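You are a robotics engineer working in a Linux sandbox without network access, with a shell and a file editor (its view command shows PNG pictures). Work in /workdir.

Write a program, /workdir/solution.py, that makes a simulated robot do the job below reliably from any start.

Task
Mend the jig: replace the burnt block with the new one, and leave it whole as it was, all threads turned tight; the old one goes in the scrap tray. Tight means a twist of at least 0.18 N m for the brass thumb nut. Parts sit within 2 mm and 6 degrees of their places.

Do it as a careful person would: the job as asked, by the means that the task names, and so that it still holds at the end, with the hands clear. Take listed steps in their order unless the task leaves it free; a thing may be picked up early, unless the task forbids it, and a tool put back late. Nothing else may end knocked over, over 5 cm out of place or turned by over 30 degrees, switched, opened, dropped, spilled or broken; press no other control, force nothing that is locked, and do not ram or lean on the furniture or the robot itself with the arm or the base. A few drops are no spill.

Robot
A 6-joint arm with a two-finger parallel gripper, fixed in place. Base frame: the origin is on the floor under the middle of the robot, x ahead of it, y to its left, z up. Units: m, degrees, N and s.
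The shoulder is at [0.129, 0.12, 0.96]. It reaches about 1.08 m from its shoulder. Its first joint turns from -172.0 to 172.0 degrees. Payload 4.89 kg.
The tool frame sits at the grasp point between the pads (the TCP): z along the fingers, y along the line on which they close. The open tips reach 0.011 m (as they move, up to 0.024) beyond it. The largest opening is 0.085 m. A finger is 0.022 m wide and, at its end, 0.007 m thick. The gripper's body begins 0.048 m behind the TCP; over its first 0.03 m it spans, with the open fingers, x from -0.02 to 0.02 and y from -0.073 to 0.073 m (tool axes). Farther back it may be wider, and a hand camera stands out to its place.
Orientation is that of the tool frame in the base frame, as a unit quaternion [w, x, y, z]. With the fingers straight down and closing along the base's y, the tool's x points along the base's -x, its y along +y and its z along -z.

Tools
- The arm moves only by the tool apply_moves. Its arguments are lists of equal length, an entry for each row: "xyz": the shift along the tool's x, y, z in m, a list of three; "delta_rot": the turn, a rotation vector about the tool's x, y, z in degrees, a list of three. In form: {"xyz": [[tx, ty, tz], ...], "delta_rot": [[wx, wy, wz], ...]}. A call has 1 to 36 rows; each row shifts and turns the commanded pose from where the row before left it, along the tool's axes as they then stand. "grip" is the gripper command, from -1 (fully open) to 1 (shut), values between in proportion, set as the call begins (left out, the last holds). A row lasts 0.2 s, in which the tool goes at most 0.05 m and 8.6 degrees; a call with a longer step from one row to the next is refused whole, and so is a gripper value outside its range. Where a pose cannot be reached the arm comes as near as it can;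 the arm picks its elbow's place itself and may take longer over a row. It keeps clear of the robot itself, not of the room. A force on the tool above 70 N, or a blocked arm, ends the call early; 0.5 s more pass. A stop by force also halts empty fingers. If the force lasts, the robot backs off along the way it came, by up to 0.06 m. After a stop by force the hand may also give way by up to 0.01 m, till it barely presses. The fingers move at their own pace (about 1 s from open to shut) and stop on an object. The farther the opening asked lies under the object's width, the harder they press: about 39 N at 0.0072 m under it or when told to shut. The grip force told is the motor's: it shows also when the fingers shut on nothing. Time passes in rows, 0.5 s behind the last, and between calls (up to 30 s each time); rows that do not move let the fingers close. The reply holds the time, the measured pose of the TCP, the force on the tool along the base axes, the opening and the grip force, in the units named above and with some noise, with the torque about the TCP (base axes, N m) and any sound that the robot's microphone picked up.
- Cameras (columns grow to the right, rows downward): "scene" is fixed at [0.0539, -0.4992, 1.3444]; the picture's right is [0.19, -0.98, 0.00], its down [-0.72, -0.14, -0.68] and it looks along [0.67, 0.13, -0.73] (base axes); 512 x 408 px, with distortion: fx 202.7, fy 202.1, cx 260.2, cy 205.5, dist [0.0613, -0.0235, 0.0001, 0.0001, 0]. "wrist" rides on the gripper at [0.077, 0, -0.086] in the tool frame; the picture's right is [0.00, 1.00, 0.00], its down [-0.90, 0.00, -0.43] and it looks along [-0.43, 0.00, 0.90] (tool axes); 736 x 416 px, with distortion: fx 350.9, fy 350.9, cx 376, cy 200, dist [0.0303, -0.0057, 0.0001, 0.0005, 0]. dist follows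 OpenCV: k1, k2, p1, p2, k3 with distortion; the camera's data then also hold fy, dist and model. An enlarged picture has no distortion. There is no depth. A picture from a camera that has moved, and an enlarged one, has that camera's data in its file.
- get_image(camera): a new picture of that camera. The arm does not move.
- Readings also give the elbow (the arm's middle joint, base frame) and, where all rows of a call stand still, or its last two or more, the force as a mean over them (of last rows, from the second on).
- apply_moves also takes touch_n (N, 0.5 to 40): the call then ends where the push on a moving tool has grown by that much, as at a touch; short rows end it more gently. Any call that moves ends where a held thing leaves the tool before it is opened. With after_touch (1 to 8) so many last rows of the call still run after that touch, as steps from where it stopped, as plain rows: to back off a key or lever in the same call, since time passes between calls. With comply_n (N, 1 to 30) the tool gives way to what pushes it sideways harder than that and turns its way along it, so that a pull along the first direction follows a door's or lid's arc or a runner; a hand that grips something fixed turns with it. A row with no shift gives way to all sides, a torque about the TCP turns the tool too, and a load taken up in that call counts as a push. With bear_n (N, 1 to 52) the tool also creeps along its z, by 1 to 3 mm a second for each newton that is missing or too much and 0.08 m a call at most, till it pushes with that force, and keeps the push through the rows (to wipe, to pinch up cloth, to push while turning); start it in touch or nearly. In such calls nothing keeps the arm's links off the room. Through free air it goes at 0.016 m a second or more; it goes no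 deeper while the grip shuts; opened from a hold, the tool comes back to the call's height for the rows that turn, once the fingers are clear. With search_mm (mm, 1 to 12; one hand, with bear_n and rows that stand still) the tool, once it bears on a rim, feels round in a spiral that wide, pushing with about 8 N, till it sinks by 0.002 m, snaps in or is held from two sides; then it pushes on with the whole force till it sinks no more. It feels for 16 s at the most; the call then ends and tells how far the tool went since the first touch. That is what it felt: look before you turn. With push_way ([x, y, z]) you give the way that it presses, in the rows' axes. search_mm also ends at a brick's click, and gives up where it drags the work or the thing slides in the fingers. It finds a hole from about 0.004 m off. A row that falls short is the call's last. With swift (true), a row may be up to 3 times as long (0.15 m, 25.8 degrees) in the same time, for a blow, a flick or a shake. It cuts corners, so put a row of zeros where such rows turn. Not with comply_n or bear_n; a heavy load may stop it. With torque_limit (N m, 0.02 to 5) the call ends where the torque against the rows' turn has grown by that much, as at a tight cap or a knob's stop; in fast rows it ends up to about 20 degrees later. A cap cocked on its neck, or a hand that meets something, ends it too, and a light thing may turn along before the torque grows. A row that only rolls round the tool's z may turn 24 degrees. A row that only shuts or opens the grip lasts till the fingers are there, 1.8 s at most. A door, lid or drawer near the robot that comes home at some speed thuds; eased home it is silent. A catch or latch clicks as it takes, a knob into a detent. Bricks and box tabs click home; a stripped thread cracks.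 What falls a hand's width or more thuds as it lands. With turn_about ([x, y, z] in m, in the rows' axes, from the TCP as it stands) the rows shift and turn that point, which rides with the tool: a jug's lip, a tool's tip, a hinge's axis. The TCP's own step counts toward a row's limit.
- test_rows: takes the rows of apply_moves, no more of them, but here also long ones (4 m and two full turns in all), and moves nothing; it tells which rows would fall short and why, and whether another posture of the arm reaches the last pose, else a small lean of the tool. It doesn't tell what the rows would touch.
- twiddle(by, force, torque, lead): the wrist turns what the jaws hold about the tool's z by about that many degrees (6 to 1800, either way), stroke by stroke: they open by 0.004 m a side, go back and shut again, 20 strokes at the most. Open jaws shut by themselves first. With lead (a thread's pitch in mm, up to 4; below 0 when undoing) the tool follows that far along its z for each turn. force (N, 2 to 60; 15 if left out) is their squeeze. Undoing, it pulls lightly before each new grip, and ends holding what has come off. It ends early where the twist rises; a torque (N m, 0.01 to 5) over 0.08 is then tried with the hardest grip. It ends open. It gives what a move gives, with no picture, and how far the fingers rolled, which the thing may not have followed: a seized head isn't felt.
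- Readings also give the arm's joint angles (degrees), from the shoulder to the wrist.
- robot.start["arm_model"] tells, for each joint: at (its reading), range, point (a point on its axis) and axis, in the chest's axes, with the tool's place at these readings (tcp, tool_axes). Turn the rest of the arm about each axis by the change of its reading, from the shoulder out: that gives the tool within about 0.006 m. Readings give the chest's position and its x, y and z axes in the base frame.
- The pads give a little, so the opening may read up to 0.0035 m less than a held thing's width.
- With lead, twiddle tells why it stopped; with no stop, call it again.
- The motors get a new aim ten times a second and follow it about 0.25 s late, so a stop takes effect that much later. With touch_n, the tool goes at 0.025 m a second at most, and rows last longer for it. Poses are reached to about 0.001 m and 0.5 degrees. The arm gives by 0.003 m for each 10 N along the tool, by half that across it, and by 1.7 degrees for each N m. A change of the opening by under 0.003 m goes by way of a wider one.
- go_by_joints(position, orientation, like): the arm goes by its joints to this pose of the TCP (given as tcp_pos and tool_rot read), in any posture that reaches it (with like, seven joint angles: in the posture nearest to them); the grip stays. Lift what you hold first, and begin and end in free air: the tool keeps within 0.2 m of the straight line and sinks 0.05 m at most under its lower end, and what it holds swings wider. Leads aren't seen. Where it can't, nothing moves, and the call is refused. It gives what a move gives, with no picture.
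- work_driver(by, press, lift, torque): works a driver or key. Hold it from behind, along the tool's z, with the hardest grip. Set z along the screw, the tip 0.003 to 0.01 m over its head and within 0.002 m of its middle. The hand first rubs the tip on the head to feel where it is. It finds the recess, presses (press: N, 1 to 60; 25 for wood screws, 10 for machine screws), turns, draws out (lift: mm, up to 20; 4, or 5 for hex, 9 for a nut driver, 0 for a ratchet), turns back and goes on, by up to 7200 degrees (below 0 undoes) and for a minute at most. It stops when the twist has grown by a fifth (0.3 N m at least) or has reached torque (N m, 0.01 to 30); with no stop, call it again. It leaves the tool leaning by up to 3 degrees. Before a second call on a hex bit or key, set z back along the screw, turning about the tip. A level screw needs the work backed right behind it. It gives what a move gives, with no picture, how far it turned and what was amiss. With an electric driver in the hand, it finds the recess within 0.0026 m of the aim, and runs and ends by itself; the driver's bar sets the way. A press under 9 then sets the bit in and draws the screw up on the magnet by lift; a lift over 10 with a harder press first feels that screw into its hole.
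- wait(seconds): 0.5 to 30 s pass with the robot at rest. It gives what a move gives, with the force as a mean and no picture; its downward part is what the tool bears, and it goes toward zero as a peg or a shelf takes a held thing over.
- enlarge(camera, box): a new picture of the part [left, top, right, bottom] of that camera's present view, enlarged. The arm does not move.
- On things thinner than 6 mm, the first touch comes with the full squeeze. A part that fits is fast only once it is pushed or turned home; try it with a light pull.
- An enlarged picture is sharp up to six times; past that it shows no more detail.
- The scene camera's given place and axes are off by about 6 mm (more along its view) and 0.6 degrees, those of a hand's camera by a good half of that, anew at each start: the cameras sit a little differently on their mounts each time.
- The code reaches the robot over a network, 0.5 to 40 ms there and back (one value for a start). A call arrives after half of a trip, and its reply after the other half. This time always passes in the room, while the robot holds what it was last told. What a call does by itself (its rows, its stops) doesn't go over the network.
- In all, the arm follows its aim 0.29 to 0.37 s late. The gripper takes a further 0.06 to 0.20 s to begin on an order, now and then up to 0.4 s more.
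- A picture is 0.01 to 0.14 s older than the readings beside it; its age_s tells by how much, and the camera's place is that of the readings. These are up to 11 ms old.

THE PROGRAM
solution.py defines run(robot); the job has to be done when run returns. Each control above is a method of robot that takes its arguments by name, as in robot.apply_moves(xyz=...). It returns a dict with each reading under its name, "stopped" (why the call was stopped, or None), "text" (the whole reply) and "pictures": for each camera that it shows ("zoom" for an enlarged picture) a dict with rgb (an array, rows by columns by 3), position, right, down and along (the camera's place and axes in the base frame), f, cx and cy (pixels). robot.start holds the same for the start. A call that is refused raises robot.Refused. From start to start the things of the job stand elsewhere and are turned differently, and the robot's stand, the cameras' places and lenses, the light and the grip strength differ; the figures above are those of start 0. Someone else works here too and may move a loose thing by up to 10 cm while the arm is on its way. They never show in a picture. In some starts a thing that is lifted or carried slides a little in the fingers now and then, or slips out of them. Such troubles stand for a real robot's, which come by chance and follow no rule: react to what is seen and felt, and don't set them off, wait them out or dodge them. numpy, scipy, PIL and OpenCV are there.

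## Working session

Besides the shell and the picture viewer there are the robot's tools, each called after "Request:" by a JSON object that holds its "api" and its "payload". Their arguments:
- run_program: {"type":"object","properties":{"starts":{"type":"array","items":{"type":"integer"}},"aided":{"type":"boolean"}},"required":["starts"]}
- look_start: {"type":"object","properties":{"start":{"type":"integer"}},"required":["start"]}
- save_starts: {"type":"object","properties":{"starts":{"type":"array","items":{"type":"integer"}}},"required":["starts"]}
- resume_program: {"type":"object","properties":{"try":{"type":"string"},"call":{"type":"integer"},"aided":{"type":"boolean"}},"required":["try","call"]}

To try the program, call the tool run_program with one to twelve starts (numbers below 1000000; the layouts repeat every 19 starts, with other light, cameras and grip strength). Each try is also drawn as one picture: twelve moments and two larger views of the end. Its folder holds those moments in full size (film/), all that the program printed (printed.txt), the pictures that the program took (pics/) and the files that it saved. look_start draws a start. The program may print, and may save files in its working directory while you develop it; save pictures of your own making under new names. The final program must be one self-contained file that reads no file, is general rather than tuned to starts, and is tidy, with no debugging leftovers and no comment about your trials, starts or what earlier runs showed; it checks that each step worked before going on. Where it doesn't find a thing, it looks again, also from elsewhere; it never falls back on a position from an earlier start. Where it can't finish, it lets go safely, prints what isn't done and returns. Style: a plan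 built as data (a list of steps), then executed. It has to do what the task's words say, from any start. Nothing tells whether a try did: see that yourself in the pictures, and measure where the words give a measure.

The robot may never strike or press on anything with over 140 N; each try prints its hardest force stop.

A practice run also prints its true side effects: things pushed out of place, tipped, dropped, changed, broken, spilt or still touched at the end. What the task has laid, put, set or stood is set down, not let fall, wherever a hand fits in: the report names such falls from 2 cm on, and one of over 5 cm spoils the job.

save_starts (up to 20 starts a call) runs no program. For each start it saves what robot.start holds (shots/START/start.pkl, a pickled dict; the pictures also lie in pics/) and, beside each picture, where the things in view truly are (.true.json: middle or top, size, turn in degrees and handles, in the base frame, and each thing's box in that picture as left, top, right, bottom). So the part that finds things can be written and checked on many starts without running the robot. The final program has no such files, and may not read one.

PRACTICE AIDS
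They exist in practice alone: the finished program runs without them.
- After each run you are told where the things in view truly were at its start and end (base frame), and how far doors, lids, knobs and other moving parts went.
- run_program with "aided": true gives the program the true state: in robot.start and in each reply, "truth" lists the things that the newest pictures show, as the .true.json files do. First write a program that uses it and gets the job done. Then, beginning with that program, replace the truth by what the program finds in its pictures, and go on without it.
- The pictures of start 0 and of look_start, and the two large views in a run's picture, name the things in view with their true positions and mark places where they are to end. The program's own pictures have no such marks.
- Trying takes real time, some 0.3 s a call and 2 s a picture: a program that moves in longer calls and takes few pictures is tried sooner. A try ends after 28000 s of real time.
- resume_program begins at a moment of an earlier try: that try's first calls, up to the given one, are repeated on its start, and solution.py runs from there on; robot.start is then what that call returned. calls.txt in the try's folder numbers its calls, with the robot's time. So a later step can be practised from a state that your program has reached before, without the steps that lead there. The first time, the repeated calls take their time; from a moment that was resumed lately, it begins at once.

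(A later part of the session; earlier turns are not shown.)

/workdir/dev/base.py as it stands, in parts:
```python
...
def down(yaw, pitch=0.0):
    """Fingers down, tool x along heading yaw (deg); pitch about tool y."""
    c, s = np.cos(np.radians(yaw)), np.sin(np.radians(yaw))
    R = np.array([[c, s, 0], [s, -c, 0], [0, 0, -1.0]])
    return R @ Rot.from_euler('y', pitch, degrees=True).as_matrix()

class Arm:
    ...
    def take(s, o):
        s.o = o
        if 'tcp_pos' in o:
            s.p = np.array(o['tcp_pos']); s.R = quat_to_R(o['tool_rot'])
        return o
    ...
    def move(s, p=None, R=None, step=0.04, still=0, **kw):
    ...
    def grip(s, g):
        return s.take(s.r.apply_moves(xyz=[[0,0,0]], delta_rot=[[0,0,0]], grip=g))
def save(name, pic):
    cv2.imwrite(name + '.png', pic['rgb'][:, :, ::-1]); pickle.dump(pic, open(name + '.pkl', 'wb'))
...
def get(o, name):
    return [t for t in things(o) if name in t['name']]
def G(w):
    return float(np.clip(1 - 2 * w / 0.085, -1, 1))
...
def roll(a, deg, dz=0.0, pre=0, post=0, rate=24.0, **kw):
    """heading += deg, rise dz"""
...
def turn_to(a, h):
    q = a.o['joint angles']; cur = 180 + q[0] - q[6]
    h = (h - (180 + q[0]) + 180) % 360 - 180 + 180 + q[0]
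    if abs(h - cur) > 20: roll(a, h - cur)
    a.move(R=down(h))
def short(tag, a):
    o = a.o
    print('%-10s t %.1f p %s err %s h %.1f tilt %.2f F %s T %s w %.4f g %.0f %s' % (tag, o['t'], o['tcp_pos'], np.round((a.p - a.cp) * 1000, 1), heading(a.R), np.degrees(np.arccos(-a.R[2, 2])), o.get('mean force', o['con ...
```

View /tmp/a.png

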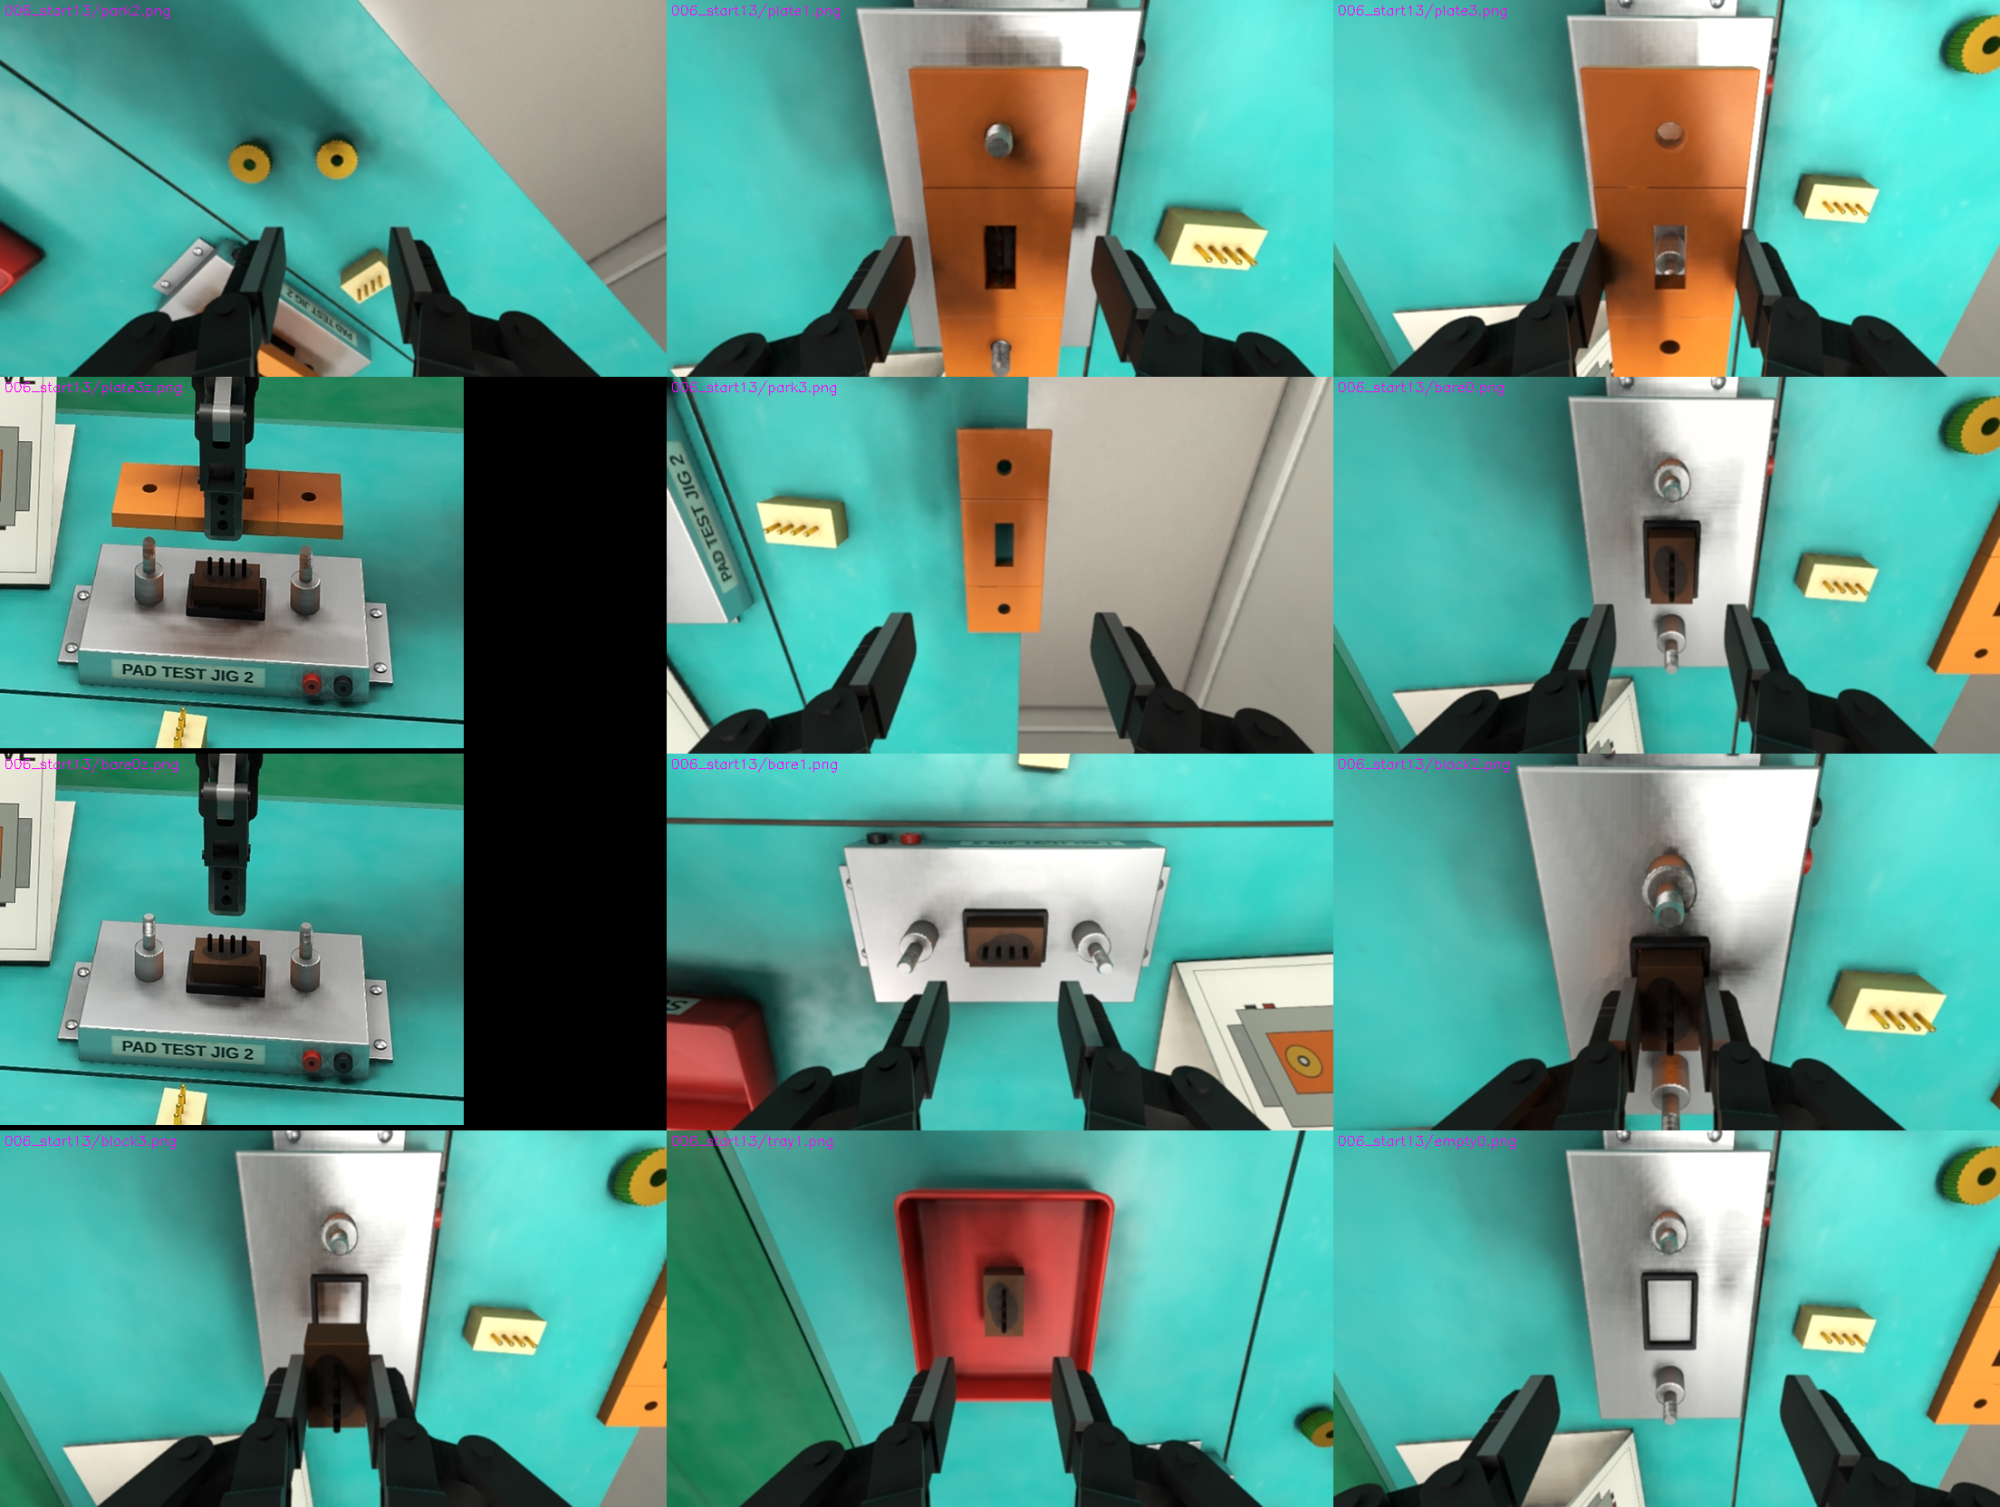

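View /tmp/b.png

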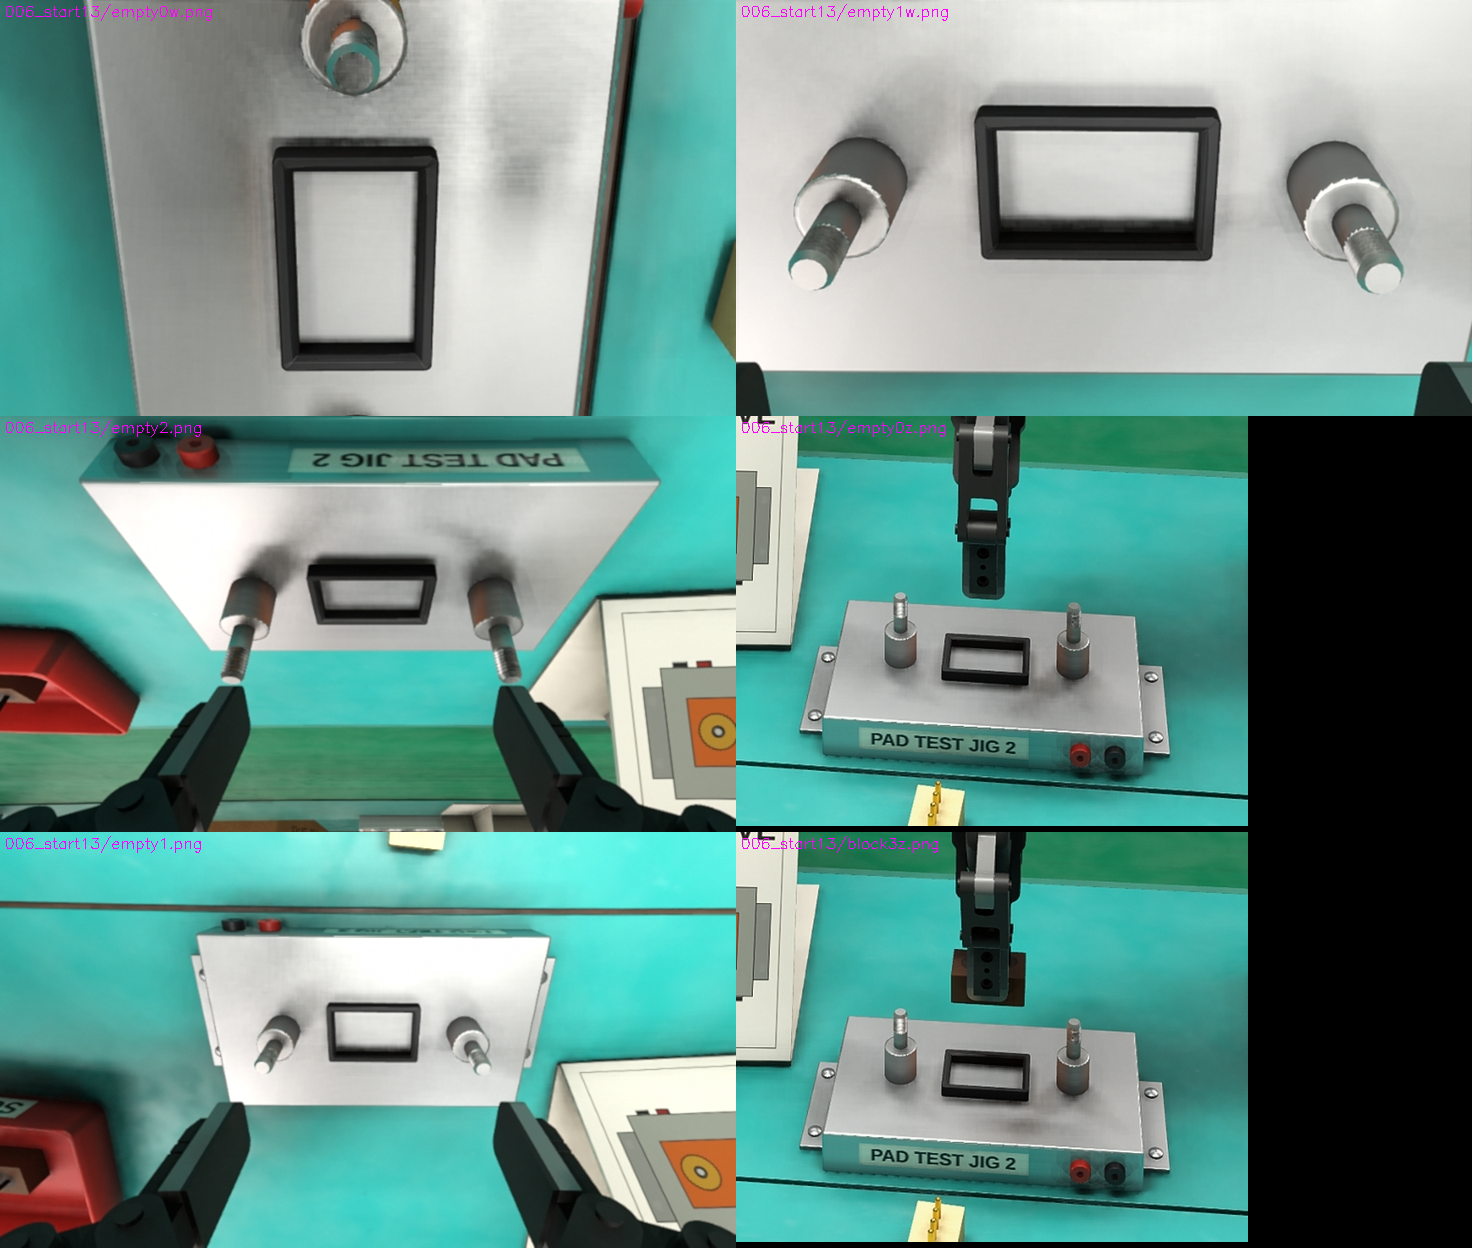

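```bash
cd /workdir; cat >> dev/base.py <<'E'
def settle(a, p, R, n=3, tag=''):
    p = np.array(p, float)
    a.move(p, R); short(tag + ' s0', a)
    for i in range(n):
        e = p - a.p; print('    e', np.round(e * 1000, 2), np.round(Rot.from_matrix(R @ a.R.T).as_rotvec(degrees=True), 2))
        if np.linalg.norm(e[:2]) < 0.00025 and abs(e[2]) < 0.0005: break
        a.move(a.cp + e, (R @ a.R.T) @ a.cR)
    else:
        print('    e', np.round((p - a.p) * 1000, 2))
E
cat > dev/e5.py <<'E'
def run(robot):
    a = Arm(robot)
    J = np.array([0.785, 0.134]); u = np.array([1, 1]) / 2 ** .5
    def pic(n, cam='wrist'):
        p = robot.get_image(camera=cam); save(n, p['pictures'][cam]); return p
    def zoom(n): save(n, robot.enlarge(camera='scene', box=[235, 275, 305, 335])['pictures']['zoom'])
    N = [0.723, 0.224]
    a.move([*N, 0.86], down(130), grip=G(0.05))
    settle(a, [*N, 0.783], down(130)); pic('nb0')
    a.grip(1); short('grip', a)
    a.move([*N, 0.86]); print(get(pic('nb1'), 'new'), a.p)
    a.move([*J, 0.86]); turn_to(a, 225)
    settle(a, [*J, 0.818], down(225)); print(get(pic('nb2'), 'new'), a.p)
    a.move(a.cp - [0, 0, 0.016], step=0.002, touch_n=4); short('down', a); print(get(pic('nb3'), 'new'))
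    a.move(a.cp - [0, 0, 0.006], step=0.001, touch_n=15); short('push', a); print(get(pic('nb3'), 'new'))
    a.move(a.cp + [0, 0, 0.001], still=2); short('pull', a)
    a.move(a.cp - [0, 0, 0.001], still=2); short('back', a)
    a.grip(G(0.045)); a.move([*J, 0.86]); print(get(pic('nb4'), 'new'))
    P = [0.6495, 0.3203]
    a.move([*P, 0.86], grip=G(0.07)); settle(a, [*P, 0.772], down(225)); a.grip(1); short('grip', a)
    a.move([*P, 0.86]); a.move([*J, 0.86]); settle(a, [*J, 0.840], down(225)); print(get(pic('p1'), 'plate'), a.p)
    a.move(a.cp - [0, 0, 0.03], step=0.002, touch_n=4); short('down', a); print(get(pic('p2'), 'plate'))
    a.move(a.cp - [0, 0, 0.006], step=0.001, touch_n=15); short('push', a); print(get(pic('p3'), 'plate'))
    a.grip(G(0.07)); a.move([*J, 0.87]); print(get(pic('p4'), 'plate'))
    P = [0.621, 0.140]; S = J - 0.048 * u
    a.move([*P, 0.87], down(180), grip=G(0.045)); settle(a, [*P, 0.7755], down(180)); a.grip(1); short('grip', a)
    a.move([*P, 0.87]); a.move([*S, 0.87]); turn_to(a, 300); settle(a, [*S, 0.843], down(300)); print(get(pic('q1'), 'nut'), a.p)
    a.move(a.cp - [0, 0, 0.015], step=0.001, touch_n=4); short('down', a); print(get(pic('q2'), 'nut'))
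    a.move(a.cp - [0, 0, 0.001], still=2); short('press', a)
    for i in range(12):
        o = roll(a, -240, -1.25e-3 * 240 / 360, post=2, rate=15, torque_limit=0.15); short('rolled', a)
        if o['stopped']: break
        if i in (0, 1):
            z = a.cp.copy()
            a.move(z + [0, 0, 0.0025], still=2); short('pull', a)
            a.move(z); print(get(pic('q3'), 'nut'))
        roll(a, 240, pre=2, grip=G(0.038)); short('back', a)
        a.grip(G(0.020)); short('grip', a)
    print(get(pic('q4'), 'nut'))
    short('wait', a)
    a.take(robot.wait(seconds=1)); print(a.o['text'])
    for i in range(6):
        roll(a, -2, post=2); short('more', a)
        if abs(a.o['wrist_torque'][2]) > 0.35: break
    a.grip(G(0.038)); short('open', a)
    print(get(pic('q5'), 'nut'))
    a.move([*S, 0.87])
E
cat dev/base.py dev/e5.py > solution.py; tail -1 runs/006_start13/calls.txt
```

```text
148 404.2 s apply_moves
```

Request:
{"api": "resume_program", "payload": {"try": "runs/006_start13", "call": 148, "aided": true}}

```text
start 13: the program ran to its end; ended at 534 s after 97 calls; force stops 0; side effects: none; picture: runs/007_start13/film.png
truly, at the start (base frame, m): orange clamp plate middle [0.785, 0.134, 0.797], turned -135.0 degrees; new block middle [0.723, 0.224, 0.765], turned -50.0 degrees; brass thumb nut middle [0.819, 0.168, 0.81], turned -135.0 degrees; brass thumb nut middle [0.751, 0.1, 0.81], turned -135.0 degrees; burnt block middle [0.785, 0.134, 0.789], turned -135.0 degrees; scrap tray top [0.687, -0.118, 0.754], turned -142.0 degrees
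truly, at the end (base frame, m): orange clamp plate middle [0.785, 0.134, 0.797], turned -136.0 degrees; new block middle [0.785, 0.134, 0.789], turned 45.0 degrees; brass thumb nut middle [0.619, 0.199, 0.757], turned 80.0 degrees; brass thumb nut middle [0.751, 0.1, 0.813], turned 55.0 degrees; burnt block middle [0.687, -0.118, 0.769], turned -142.0 degrees; scrap tray top [0.687, -0.118, 0.754], turned -142.0 degrees; scrap tray middle [0.687, -0.118, 0.765], turned -142.0 degrees; test jig leaflet middle [1.099, 0.29, 0.883], turned -131.0 degrees
': 67.0, 'tilt': 0, 'foot_top_z': [0.805, 0.82]}]
wait       t 522.3 p [0.7508, 0.1002, 0.8261] err [0. 0. 0.] h 158.8 tilt 0.11 F [0.9, -0.1, 0.9] T [0.05, 0.0, -0.07] w 0.0277 g 39 {'stopped': 'stopped in row 10: the torque grew by the amount asked; the commanded pose is now the measured one'} []
t: 523.8
tcp_pos: [0.7508, 0.1002, 0.8261]
tool_rot: [0.0, 0.182, 0.983, 0.001]
contact_force: [0.1, -0.2, -0.3]
mean force: [0.08, -0.15, 0.26]
wrist_torque: [0.02, 0.04, -0.02]
width: 0.0277
grasp_force: 38.7
joint angles: [-2.8, 38.4, 0.0, 86.6, 125.0, 89.9, 18.2]
elbow: [0.3241, -0.0063, 1.2947]
chest position: [-0.0001, 0.0001, 0.9599]
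chest axes: [[1.0, 0.0, 0.0], [0.0, 1.0, 0.0], [0.0, 0.0, 1.0]]
more       t 525.1 p [0.7508, 0.1002, 0.8261] err [0. 0. 0.] h 157.0 tilt 0.11 F [-0.03, -0.05, 0.25] T [0.01, -0.02, 0.04] w 0.0277 g 39 {} []
more       t 526.3 p [0.7508, 0.1002, 0.8261] err [0. 0. 0.] h 155.0 tilt 0.11 F [-0.13, -0.21, 0.03] T [-0.01, -0.02, 0.04] w 0.0277 g 39 {} []
more       t 527.5 p [0.7509, 0.1002, 0.8261] err [0.1 0.  0. ] h 153.2 tilt 0.00 F [-0.19, -0.18, -0.08] T [0.01, -0.05, 0.06] w 0.0277 g 39 {} []
more       t 528.8 p [0.7509, 0.1002, 0.8261] err [0.1 0.  0. ] h 151.0 tilt 0.00 F [-0.28, -0.06, 0.13] T [-0.01, -0.03, 0.06] w 0.0277 g 39 {} []
solution.py:75: RuntimeWarning: invalid value encountered in arccos
  print('%-10s t %.1f p %s err %s h %.1f tilt %.2f F %s T %s w %.4f g %.0f %s' % (tag, o['t'], o['tcp_pos'], np.round((a.p - a.cp) * 1000, 1), heading(a.R), np.degrees(np.arccos(-a.R[2, 2])), o.get('mean force', o['contact_force']), o['wrist_torque'], o['width'], o['grasp_force'], {k: v for k, v in o.items() if k in ('sound', 'stopped') and v}), [l for l in o['text'].split('\n') if 'ound' in l or 'heard' in l])
more       t 530.0 p [0.7509, 0.1002, 0.8261] err [0.1 0.  0. ] h 149.1 tilt nan F [-0.01, 0.19, 0.07] T [-0.04, -0.05, 0.11] w 0.0277 g 39 {} []
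more       t 531.2 p [0.7509, 0.1002, 0.826] err [ 0.1  0.  -0.1] h 147.1 tilt 0.00 F [-0.04, 0.3, 0.1] T [0.0, -0.01, 0.11] w 0.0277 g 40 {} []
open       t 532.9 p [0.7509, 0.1002, 0.8261] err [0.1 0.  0. ] h 146.8 tilt 0.00 F [0.0, -0.01, 0.0] T [0.01, -0.01, 0.03] w 0.0384 g 0 {} []
[{'name': 'brass thumb nut', 'centre': [0.619, 0.199, 0.757], 'size': [0.028, 0.028, 0.015], 'yaw': 80.0, 'tilt': 0, 'foot_top_z': [0.75, 0.765]}, {'name': 'brass thumb nut', 'centre': [0.751, 0.1, 0.813], 'size': [0.028, 0.028, 0.015], 'yaw': 55.0, 'tilt': 0, 'foot_top_z': [0.805, 0.82]}]
```

```bash
cd /workdir; d=$(ls -d runs/* | tail -1); echo $d; sed -e "s/'stopped': \"stopped in row \([0-9]*\): the force on the tool changed.*got\"/touch \1/" -e "s/'size': \[[^]]*\], //g" $d/printed.txt | grep -v '^STOP stopped in row.*force on the tool changed'
```

```text
runs/007_start13
 s0        t 405.0 p [0.7235, 0.2233, 0.7839] err [ 0.5 -0.7  0.9] h 130.1 tilt 0.41 F [1.2, 0.7, 0.1] T [-0.03, -0.02, 0.0] w 0.0501 g 0 {} []
    e [-0.5  0.7 -0.9] [-0.35 -0.21 -0.1 ]
    e [ 0.6  0.3 -0.6] [-0.06  0.15 -0.1 ]
    e [-0.1 -0.7  0.3] [ 0.42 -0.19  0.41]
    e [ 0.  -0.8  0.3]
grip       t 409.0 p [0.723, 0.2247, 0.7829] err [0.  0.4 1.1] h 130.1 tilt 0.23 F [0.21, 0.21, 0.39] T [-0.03, 0.01, -0.04] w 0.0238 g 40 {} []
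[{'name': 'new block', 'centre': [0.723, 0.223, 0.843], 'yaw': -50.0, 'tilt': 0, 'foot_top_z': [0.828, 0.857]}] [0.7229 0.2232 0.8607]
 s0        t 414.6 p [0.7849, 0.1337, 0.8184] err [-0.1 -0.3  0.4] h -135.3 tilt 0.16 F [0.0, 0.3, -0.3] T [0.02, -0.01, -0.01] w 0.0238 g 40 {} []
    e [ 0.1  0.3 -0.4] [-0.06 -0.15  0.33]
    e [ 0.2  0.3 -0.2] [-0.02 -0.26 -0.18]
    e [-0.7 -0.8  0. ] [-0.02 -0.26 -0.18]
    e [0.3 0.  0.3]
[{'name': 'new block', 'centre': [0.785, 0.134, 0.8], 'yaw': 45.0, 'tilt': 0, 'foot_top_z': [0.785, 0.815]}] [0.7847 0.134  0.8177]
down       t 418.9 p [0.7848, 0.134, 0.8102] err [0. 0. 0.] h -134.8 tilt 0.47 F [1.2, 0.0, -1.1] T [-0.01, 0.01, -0.01] w 0.0238 g 40 {touch 6} []
[{'name': 'new block', 'centre': [0.785, 0.134, 0.792], 'yaw': 45.0, 'tilt': 0, 'foot_top_z': [0.777, 0.807]}]
push       t 421.0 p [0.7844, 0.134, 0.8071] err [-0.4  0.   2.9] h -134.8 tilt 0.26 F [-2.3, 2.1, 3.8] T [-0.08, 0.14, 0.01] w 0.0238 g 39 {} ['heard: snap']
[{'name': 'new block', 'centre': [0.785, 0.134, 0.789], 'yaw': 45.0, 'tilt': 0, 'foot_top_z': [0.774, 0.804]}]
pull       t 422.3 p [0.7844, 0.134, 0.8071] err [-0.4  0.   1.9] h -134.8 tilt 0.41 F [-1.1, 0.46, 3.02] T [-0.05, 0.12, -0.02] w 0.0238 g 40 {} []
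back       t 423.5 p [0.7844, 0.134, 0.8071] err [-0.4  0.   2.9] h -134.8 tilt 0.36 F [-0.59, 0.1, 4.46] T [-0.07, 0.14, -0.01] w 0.0238 g 40 {} []
[{'name': 'new block', 'centre': [0.785, 0.134, 0.789], 'yaw': 45.0, 'tilt': 0, 'foot_top_z': [0.774, 0.804]}]
 s0        t 429.5 p [0.6496, 0.3191, 0.7722] err [ 0.1 -1.2  0.2] h -135.2 tilt 0.11 F [0.3, 0.2, 0.7] T [-0.02, -0.01, 0.03] w 0.0708 g 0 {} []
    e [-0.1  1.2 -0.2] [0.11 0.04 0.23]
    e [ 0.2 -0.2  0. ] [0.11 0.04 0.23]
    e [-0.2 -1.1 -0.1] [ 0.15 -0.06 -0.28]
    e [-0.7  0.2  0.6]
grip       t 433.9 p [0.6501, 0.3202, 0.7715] err [ 0.7  0.  -0.2] h -135.1 tilt 0.47 F [-0.13, -0.03, 0.13] T [0.0, -0.01, -0.01] w 0.0522 g 39 {} []
 s0        t 437.8 p [0.7858, 0.1339, 0.8395] err [ 0.8 -0.1 -0.5] h -135.1 tilt 0.23 F [0.1, 0.3, -0.9] T [0.01, -0.02, 0.0] w 0.0522 g 39 {} []
    e [-0.8  0.1  0.5] [0.21 0.09 0.08]
    e [ 0.  -0.3 -0.2] [-0.08 -0.41  0.08]
    e [1.  0.5 0.5] [-0.18  0.42  0.08]
    e [-0.6  0.5 -0.7]
[{'name': 'orange clamp plate', 'centre': [0.784, 0.132, 0.824], 'yaw': -135.0, 'tilt': 1, 'foot_top_z': [0.818, 0.83]}] [0.7856 0.1335 0.8407]
down       t 442.0 p [0.7862, 0.1339, 0.8348] err [0. 0. 0.] h -135.0 tilt 0.34 F [0.1, 0.9, -0.1] T [0.04, 0.0, 0.0] w 0.0522 g 39 {touch 6} []
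[{'name': 'orange clamp plate', 'centre': [0.785, 0.133, 0.818], 'yaw': -135.0, 'tilt': 0, 'foot_top_z': [0.813, 0.824]}]
push       t 444.1 p [0.7861, 0.1343, 0.8341] err [-0.1  0.4  5.3] h -135.0 tilt 0.26 F [-0.6, 2.1, 9.4] T [0.2, -0.07, -0.01] w 0.0522 g 39 {} []
[{'name': 'orange clamp plate', 'centre': [0.785, 0.133, 0.818], 'yaw': -135.0, 'tilt': 0, 'foot_top_z': [0.813, 0.823]}]
[{'name': 'orange clamp plate', 'centre': [0.785, 0.134, 0.804], 'yaw': -135.0, 'tilt': 7, 'foot_top_z': [0.79, 0.818]}]
 s0        t 450.3 p [0.6208, 0.1397, 0.776] err [-0.2 -0.3  0.5] h -179.8 tilt 0.32 F [0.7, 0.2, 0.0] T [0.02, 0.01, -0.02] w 0.0452 g 0 {} []
    e [ 0.2  0.3 -0.5] [ 0.23 -0.23 -0.23]
    e [0.4 0.2 0.3] [-0.23  0.23  0.34]
    e [-0.4 -0.4 -0.6] [ 0.23 -0.11 -0.23]
    e [0.5 0.2 0.7]
grip       t 454.3 p [0.6205, 0.1398, 0.7748] err [-0.7 -0.3  0.1] h -179.8 tilt 0.26 F [0.18, -0.28, 0.19] T [0.0, 0.02, 0.03] w 0.0278 g 40 {} []
 s0        t 460.4 p [0.7511, 0.1006, 0.8441] err [0.  0.5 1.1] h -59.9 tilt 0.47 F [0.6, 0.2, -0.3] T [-0.01, 0.02, -0.01] w 0.0278 g 40 {} []
    e [-0.04 -0.54 -1.1 ] [ 0.45 -0.13 -0.1 ]
    e [0.26 0.06 0.  ] [ 0.02  0.26 -0.1 ]
    e [0.36 0.16 0.1 ] [ 0.06  0.1  -0.1 ]
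    e [-0.74  0.26  0.5 ]
[{'name': 'brass thumb nut', 'centre': [0.619, 0.199, 0.757], 'yaw': 80.0, 'tilt': 0, 'foot_top_z': [0.75, 0.765]}, {'name': 'brass thumb nut', 'centre': [0.751, 0.101, 0.825], 'yaw': -31.0, 'tilt': 1, 'foot_top_z': [0.817, 0.833]}] [0.7518 0.0998 0.8425]
down       t 465.6 p [0.7514, 0.0995, 0.8349] err [0. 0. 0.] h -60.4 tilt 0.26 F [-0.7, -0.1, 0.0] T [-0.06, 0.02, 0.0] w 0.0278 g 40 {touch 10} []
[{'name': 'brass thumb nut', 'centre': [0.619, 0.199, 0.757], 'yaw': 80.0, 'tilt': 0, 'foot_top_z': [0.75, 0.765]}, {'name': 'brass thumb nut', 'centre': [0.751, 0.1, 0.817], 'yaw': -31.0, 'tilt': 0, 'foot_top_z': [0.81, 0.825]}]
press      t 466.9 p [0.7514, 0.0995, 0.8349] err [0. 0. 1.] h -60.5 tilt 0.16 F [1.83, -1.4, 1.48] T [-0.02, 0.0, 0.01] w 0.0278 g 40 {} []
rolled     t 471.1 p [0.7513, 0.1006, 0.8341] err [-0.1  1.1  1. ] h 59.7 tilt 0.26 F [0.26, 3.14, 2.6] T [-0.05, -0.06, 0.06] w 0.0278 g 39 {} []
pull       t 472.3 p [0.7513, 0.1006, 0.8341] err [-0.1  1.1 -1.5] h 59.7 tilt 0.26 F [3.62, 2.13, -2.39] T [0.02, -0.06, 0.0] w 0.0278 g 40 {} []
[{'name': 'brass thumb nut', 'centre': [0.619, 0.199, 0.757], 'yaw': 80.0, 'tilt': 0, 'foot_top_z': [0.75, 0.765]}, {'name': 'brass thumb nut', 'centre': [0.751, 0.1, 0.817], 'yaw': 89.0, 'tilt': 0, 'foot_top_z': [0.809, 0.824]}]
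back       t 477.1 p [0.7514, 0.0998, 0.8327] err [ 0.   0.3 -0.4] h -60.3 tilt 0.26 F [-0.3, -0.4, 0.2] T [0.02, 0.01, -0.03] w 0.0386 g 0 {} []
grip       t 478.9 p [0.7515, 0.0998, 0.8327] err [ 0.1  0.3 -0.4] h -60.1 tilt 0.26 F [0.07, 0.07, 0.05] T [-0.01, -0.01, 0.05] w 0.0279 g 39 {} []
rolled     t 483.2 p [0.7511, 0.1005, 0.8321] err [-0.3  1.  -0.1] h 59.6 tilt 0.16 F [-0.73, 0.33, 2.47] T [-0.18, -0.25, 0.0] w 0.0279 g 39 {} []
pull       t 484.4 p [0.7511, 0.1005, 0.8321] err [-0.3  1.  -2.6] h 59.7 tilt 0.26 F [2.68, 2.46, -0.1] T [-0.19, -0.22, 0.0] w 0.0279 g 39 {} []
[{'name': 'brass thumb nut', 'centre': [0.619, 0.199, 0.757], 'yaw': 80.0, 'tilt': 0, 'foot_top_z': [0.75, 0.765]}, {'name': 'brass thumb nut', 'centre': [0.751, 0.1, 0.816], 'yaw': -151.0, 'tilt': 0, 'foot_top_z': [0.808, 0.823]}]
back       t 488.5 p [0.7513, 0.1, 0.8308] err [-0.1  0.5 -1.4] h -60.0 tilt 0.23 F [0.0, 0.5, -0.3] T [-0.03, -0.03, 0.0] w 0.0385 g 0 {} []
grip       t 490.4 p [0.7511, 0.0999, 0.8309] err [-0.3  0.4 -1.3] h -60.5 tilt 0.36 F [-0.14, -0.04, 0.14] T [0.01, 0.02, 0.02] w 0.0280 g 39 {} []
rolled     t 494.6 p [0.7511, 0.1005, 0.8301] err [-0.3  1.  -1.3] h 59.6 tilt 0.26 F [1.42, 2.07, 2.23] T [-0.18, -0.16, 0.02] w 0.0280 g 39 {} []
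back       t 498.1 p [0.7509, 0.1001, 0.8294] err [-0.5  0.6 -2. ] h -60.1 tilt 0.26 F [0.5, -0.4, -0.7] T [0.01, -0.02, 0.0] w 0.0384 g 0 {} []
grip       t 500.1 p [0.7511, 0.1002, 0.8299] err [-0.3  0.7 -1.5] h -60.1 tilt 0.26 F [0.21, 0.54, 1.73] T [-0.02, 0.03, 0.01] w 0.0275 g 39 {} []
rolled     t 504.3 p [0.7511, 0.1002, 0.829] err [-0.3  0.7 -1.6] h 59.3 tilt 0.16 F [-0.76, 0.46, 5.09] T [-0.02, 0.03, 0.07] w 0.0275 g 39 {} []
back       t 508.0 p [0.7511, 0.0999, 0.8277] err [-0.3  0.4 -2.9] h -60.3 tilt 0.36 F [-1.0, -0.4, 0.1] T [-0.03, -0.02, 0.04] w 0.0383 g 0 {} []
grip       t 509.9 p [0.7511, 0.1, 0.8279] err [-0.3  0.5 -2.7] h -60.3 tilt 0.36 F [0.11, 0.02, 0.01] T [-0.04, -0.03, 0.03] w 0.0275 g 39 {} []
rolled     t 514.1 p [0.7511, 0.1001, 0.8268] err [-0.3  0.6 -2.9] h 59.7 tilt 0.00 F [-0.6, 0.41, 2.61] T [-0.11, -0.19, 0.04] w 0.0275 g 39 {} []
back       t 517.5 p [0.7509, 0.0999, 0.826] err [-0.5  0.4 -3.7] h -60.0 tilt 0.26 F [0.4, 0.2, -0.8] T [-0.01, 0.0, 0.03] w 0.0386 g 0 {} []
grip       t 519.4 p [0.7511, 0.1, 0.8262] err [-0.3  0.5 -3.5] h -60.5 tilt 0.16 F [0.44, 0.17, 0.27] T [0.02, 0.01, -0.01] w 0.0277 g 39 {} []
STOP stopped in row 10: the torque grew by the amount asked; the commanded pose is now the measured one
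rolled     t 522.3 p [0.7508, 0.1002, 0.8261] err [0. 0. 0.] h 158.8 tilt 0.11 F [0.9, -0.1, 0.9] T [0.05, 0.0, -0.07] w 0.0277 g 39 {'stopped': 'stopped in row 10: the torque grew by the amount asked; the commanded pose is now the measured one'} []
[{'name': 'brass thumb nut', 'centre': [0.619, 0.199, 0.757], 'yaw': 80.0, 'tilt': 0, 'foot_top_z': [0.75, 0.765]}, {'name': 'brass thumb nut', 'centre': [0.751, 0.1, 0.813], 'yaw': 67.0, 'tilt': 0, 'foot_top_z': [0.805, 0.82]}]
wait       t 522.3 p [0.7508, 0.1002, 0.8261] err [0. 0. 0.] h 158.8 tilt 0.11 F [0.9, -0.1, 0.9] T [0.05, 0.0, -0.07] w 0.0277 g 39 {'stopped': 'stopped in row 10: the torque grew by the amount asked; the commanded pose is now the measured one'} []
t: 523.8
tcp_pos: [0.7508, 0.1002, 0.8261]
tool_rot: [0.0, 0.182, 0.983, 0.001]
contact_force: [0.1, -0.2, -0.3]
mean force: [0.08, -0.15, 0.26]
wrist_torque: [0.02, 0.04, -0.02]
width: 0.0277
grasp_force: 38.7
joint angles: [-2.8, 38.4, 0.0, 86.6, 125.0, 89.9, 18.2]
elbow: [0.3241, -0.0063, 1.2947]
chest position: [-0.0001, 0.0001, 0.9599]
chest axes: [[1.0, 0.0, 0.0], [0.0, 1.0, 0.0], [0.0, 0.0, 1.0]]
more       t 525.1 p [0.7508, 0.1002, 0.8261] err [0. 0. 0.] h 157.0 tilt 0.11 F [-0.03, -0.05, 0.25] T [0.01, -0.02, 0.04] w 0.0277 g 39 {} []
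more       t 526.3 p [0.7508, 0.1002, 0.8261] err [0. 0. 0.] h 155.0 tilt 0.11 F [-0.13, -0.21, 0.03] T [-0.01, -0.02, 0.04] w 0.0277 g 39 {} []
more       t 527.5 p [0.7509, 0.1002, 0.8261] err [0.1 0.  0. ] h 153.2 tilt 0.00 F [-0.19, -0.18, -0.08] T [0.01, -0.05, 0.06] w 0.0277 g 39 {} []
more       t 528.8 p [0.7509, 0.1002, 0.8261] err [0.1 0.  0. ] h 151.0 tilt 0.00 F [-0.28, -0.06, 0.13] T [-0.01, -0.03, 0.06] w 0.0277 g 39 {} []
solution.py:75: RuntimeWarning: invalid value encountered in arccos
  print('%-10s t %.1f p %s err %s h %.1f tilt %.2f F %s T %s w %.4f g %.0f %s' % (tag, o['t'], o['tcp_pos'], np.round((a.p - a.cp) * 1000, 1), heading(a.R), np.degrees(np.arccos(-a.R[2, 2])), o.get('mean force', o['contact_force']), o['wrist_torque'], o['width'], o['grasp_force'], {k: v for k, v in o.items() if k in ('sound', 'stopped') and v}), [l for l in o['text'].split('\n') if 'ound' in l or 'heard' in l])
more       t 530.0 p [0.7509, 0.1002, 0.8261] err [0.1 0.  0. ] h 149.1 tilt nan F [-0.01, 0.19, 0.07] T [-0.04, -0.05, 0.11] w 0.0277 g 39 {} []
more       t 531.2 p [0.7509, 0.1002, 0.826] err [ 0.1  0.  -0.1] h 147.1 tilt 0.00 F [-0.04, 0.3, 0.1] T [0.0, -0.01, 0.11] w 0.0277 g 40 {} []
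open       t 532.9 p [0.7509, 0.1002, 0.8261] err [0.1 0.  0. ] h 146.8 tilt 0.00 F [0.0, -0.01, 0.0] T [0.01, -0.01, 0.03] w 0.0384 g 0 {} []
[{'name': 'brass thumb nut', 'centre': [0.619, 0.199, 0.757], 'yaw': 80.0, 'tilt': 0, 'foot_top_z': [0.75, 0.765]}, {'name': 'brass thumb nut', 'centre': [0.751, 0.1, 0.813], 'yaw': 55.0, 'tilt': 0, 'foot_top_z': [0.805, 0.82]}]
```

```bash
cd /workdir; cat > dev/e6.py <<'E'
def run(robot):
    a = Arm(robot)
    P = np.array([0.65, -0.45, 0.86]); R = down(180)
    def e(tag): print(tag, 't %.1f' % a.o['t'], 'cmd', np.round((a.cp - P) * 1000, 2), 'err', np.round((a.p - a.cp) * 1000, 1), np.round(Rot.from_matrix(a.R @ a.cR.T).as_rotvec(degrees=True), 2))
    a.move(P, R); e('arrive')
    for i in range(4): a.move(); e('still')
    for i in range(2): a.take(robot.wait(seconds=1)); e('wait')
    for i in range(8): a.move(a.cp + [0.0002, 0, 0]); e('x+')
    for i in range(8): a.move(a.cp - [0.0002, 0, 0]); e('x-')
    for i in range(8): a.move(a.cp + [0, 0.0002, 0]); e('y+')
    for i in range(8): a.move(a.cp - [0, 0.0002, 0]); e('y-')
    for i in range(8): a.move(a.cp - [0, 0, 0.001]); e('z-')
    for i in range(5):
        a.move(P + [0, 0, 0.01]); e('up')
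        a.move(P, step=0.002, touch_n=3); e('   down')
    for i in range(5):
        a.move(P + [0, 0, 0.01]); 
        a.move(P, step=0.0005, touch_n=3); e('   slowdown')
    for i in range(4):
        a.move(P + [0, 0, 0.01]); 
        a.move(P, step=0.002, still=5); e('   down+still')
E
cat dev/base.py dev/e6.py > solution.py
```

```text
(no output)
```

Request:
{"api": "run_program", "payload": {"starts": [4], "aided": true}}

```text
start 4: the program ran to its end; ended at 98 s after 75 calls; force stops 0; side effects: none; picture: runs/008_start4/film.png
truly, at the start (base frame, m): orange clamp plate middle [0.65, -0.56, 0.797], turned 180.0 degrees; new block middle [0.454, -0.553, 0.765], turned -138.0 degrees; brass thumb nut middle [0.698, -0.56, 0.81], turned -180.0 degrees; brass thumb nut middle [0.602, -0.56, 0.81], turned -180.0 degrees; burnt block middle [0.65, -0.56, 0.789], turned 180.0 degrees; scrap tray top [0.388, -0.656, 0.754], turned 175.0 degrees
truly, at the end (base frame, m): orange clamp plate middle [0.65, -0.56, 0.797], turned 180.0 degrees; new block middle [0.454, -0.553, 0.765], turned -138.0 degrees; brass thumb nut middle [0.698, -0.56, 0.81], turned -180.0 degrees; brass thumb nut middle [0.602, -0.56, 0.81], turned -180.0 degrees; burnt block middle [0.65, -0.56, 0.789], turned 180.0 degrees; scrap tray top [0.388, -0.656, 0.754], turned 175.0 degrees; scrap tray middle [0.388, -0.656, 0.765], turned 175.0 degrees; test jig leaflet middle [0.988, -0.7, 0.883], turned 179.0 degrees
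 0.2  0.6] [-0.11  0.    0.  ]
y+ t 27.6 cmd [0.  1.4 0. ] err [-1.   0.   0.5] [0. 0. 0.]
y+ t 28.4 cmd [0.  1.6 0. ] err [-0.6  0.7  0.5] [-0.11  0.    0.  ]
y- t 29.3 cmd [0.  1.4 0. ] err [-0.1 -0.3  0.4] [0. 0. 0.]
y- t 30.1 cmd [0.  1.2 0. ] err [-0.1  0.   0.5] [-0.11  0.    0.  ]
y- t 30.9 cmd [0. 1. 0.] err [-0.1  0.4 -0.5] [0. 0. 0.]
y- t 31.8 cmd [0.  0.8 0. ] err [-0.1  0.6 -0.5] [-0.11  0.    0.  ]
y- t 32.6 cmd [0.  0.6 0. ] err [-0.1  0.8 -0.5] [0. 0. 0.]
y- t 33.4 cmd [0.  0.4 0. ] err [-0.1  0.8  0.5] [-0.11  0.    0.  ]
y- t 34.2 cmd [0.  0.2 0. ] err [ 0.2 -0.4  0.3] [0. 0. 0.]
y- t 35.1 cmd [0. 0. 0.] err [ 0.3 -0.2  0.4] [-0.11  0.    0.  ]
z- t 35.9 cmd [ 0.  0. -1.] err [-0.2  1.2  0.5] [-0.11  0.    0.  ]
z- t 36.7 cmd [ 0.  0. -2.] err [-0.3  1.2 -0.4] [0. 0. 0.]
z- t 37.5 cmd [ 0.  0. -3.] err [-0.1  1.2 -0.4] [-0.11  0.    0.  ]
z- t 38.4 cmd [ 0.  0. -4.] err [ 0.4 -0.5 -0.4] [0. 0. 0.]
z- t 39.2 cmd [ 0.  0. -5.] err [ 0.8  0.5 -0.3] [-0.11  0.    0.  ]
z- t 40.0 cmd [ 0.  0. -6.] err [ 0.9  0.5 -0.2] [-0.11  0.    0.  ]
z- t 40.9 cmd [ 0.  0. -7.] err [-0.1  1.2 -0.6] [-0.11  0.    0.  ]
z- t 41.7 cmd [ 0.  0. -8.] err [ 0.   1.1 -0.5] [-0.11  0.    0.  ]
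up t 42.5 cmd [ 0.  0. 10.] err [0.4 2.  0. ] [-0.11  0.    0.  ]
   down t 44.3 cmd [0. 0. 0.] err [1.2 1.6 0.3] [0. 0. 0.]
up t 45.2 cmd [ 0.  0. 10.] err [ 0.6  0.8 -0.8] [-0.11  0.    0.  ]
   down t 47.0 cmd [0. 0. 0.] err [ 0.8 -0.6 -1.1] [0. 0. 0.]
up t 47.8 cmd [ 0.  0. 10.] err [ 0.8 -0.5  0.5] [-0.11  0.    0.  ]
   down t 49.6 cmd [0. 0. 0.] err [-0.1  0.1 -0.8] [0. 0. 0.]
up t 50.5 cmd [ 0.  0. 10.] err [-0.3  0.4 -0.7] [-0.11  0.    0.  ]
   down t 52.3 cmd [0. 0. 0.] err [ 0.8  0.1 -0.7] [0. 0. 0.]
up t 53.1 cmd [ 0.  0. 10.] err [ 0.6  0.1 -0.1] [-0.11  0.    0.  ]
   down t 55.0 cmd [0. 0. 0.] err [ 0.   0.5 -0.1] [0. 0. 0.]
   slowdown t 60.6 cmd [0. 0. 0.] err [-0.3  1.3 -1.2] [0. 0. 0.]
   slowdown t 66.3 cmd [0. 0. 0.] err [ 1.   0.3 -1.7] [-0.11  0.    0.  ]
   slowdown t 71.9 cmd [0. 0. 0.] err [ 0.4  0.7 -2. ] [0. 0. 0.]
   slowdown t 77.6 cmd [0. 0. 0.] err [ 0.4 -0.7 -2.5] [0. 0. 0.]
   slowdown t 83.2 cmd [0. 0. 0.] err [-0.1  0.2 -3.2] [0. 0. 0.]
   down+still t 86.9 cmd [0. 0. 0.] err [ 0.   0.1 -5. ] [-0.11  0.    0.  ]
   down+still t 90.6 cmd [0. 0. 0.] err [ 0.   0.6 -4. ] [-0.11  0.    0.  ]
   down+still t 94.2 cmd [0. 0. 0.] err [-0.3  0.7 -3.9] [-0.11  0.    0.  ]
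   down+still t 97.9 cmd [0. 0. 0.] err [ 0.5 -0.1 -4. ] [-0.11  0.    0.  ]
```

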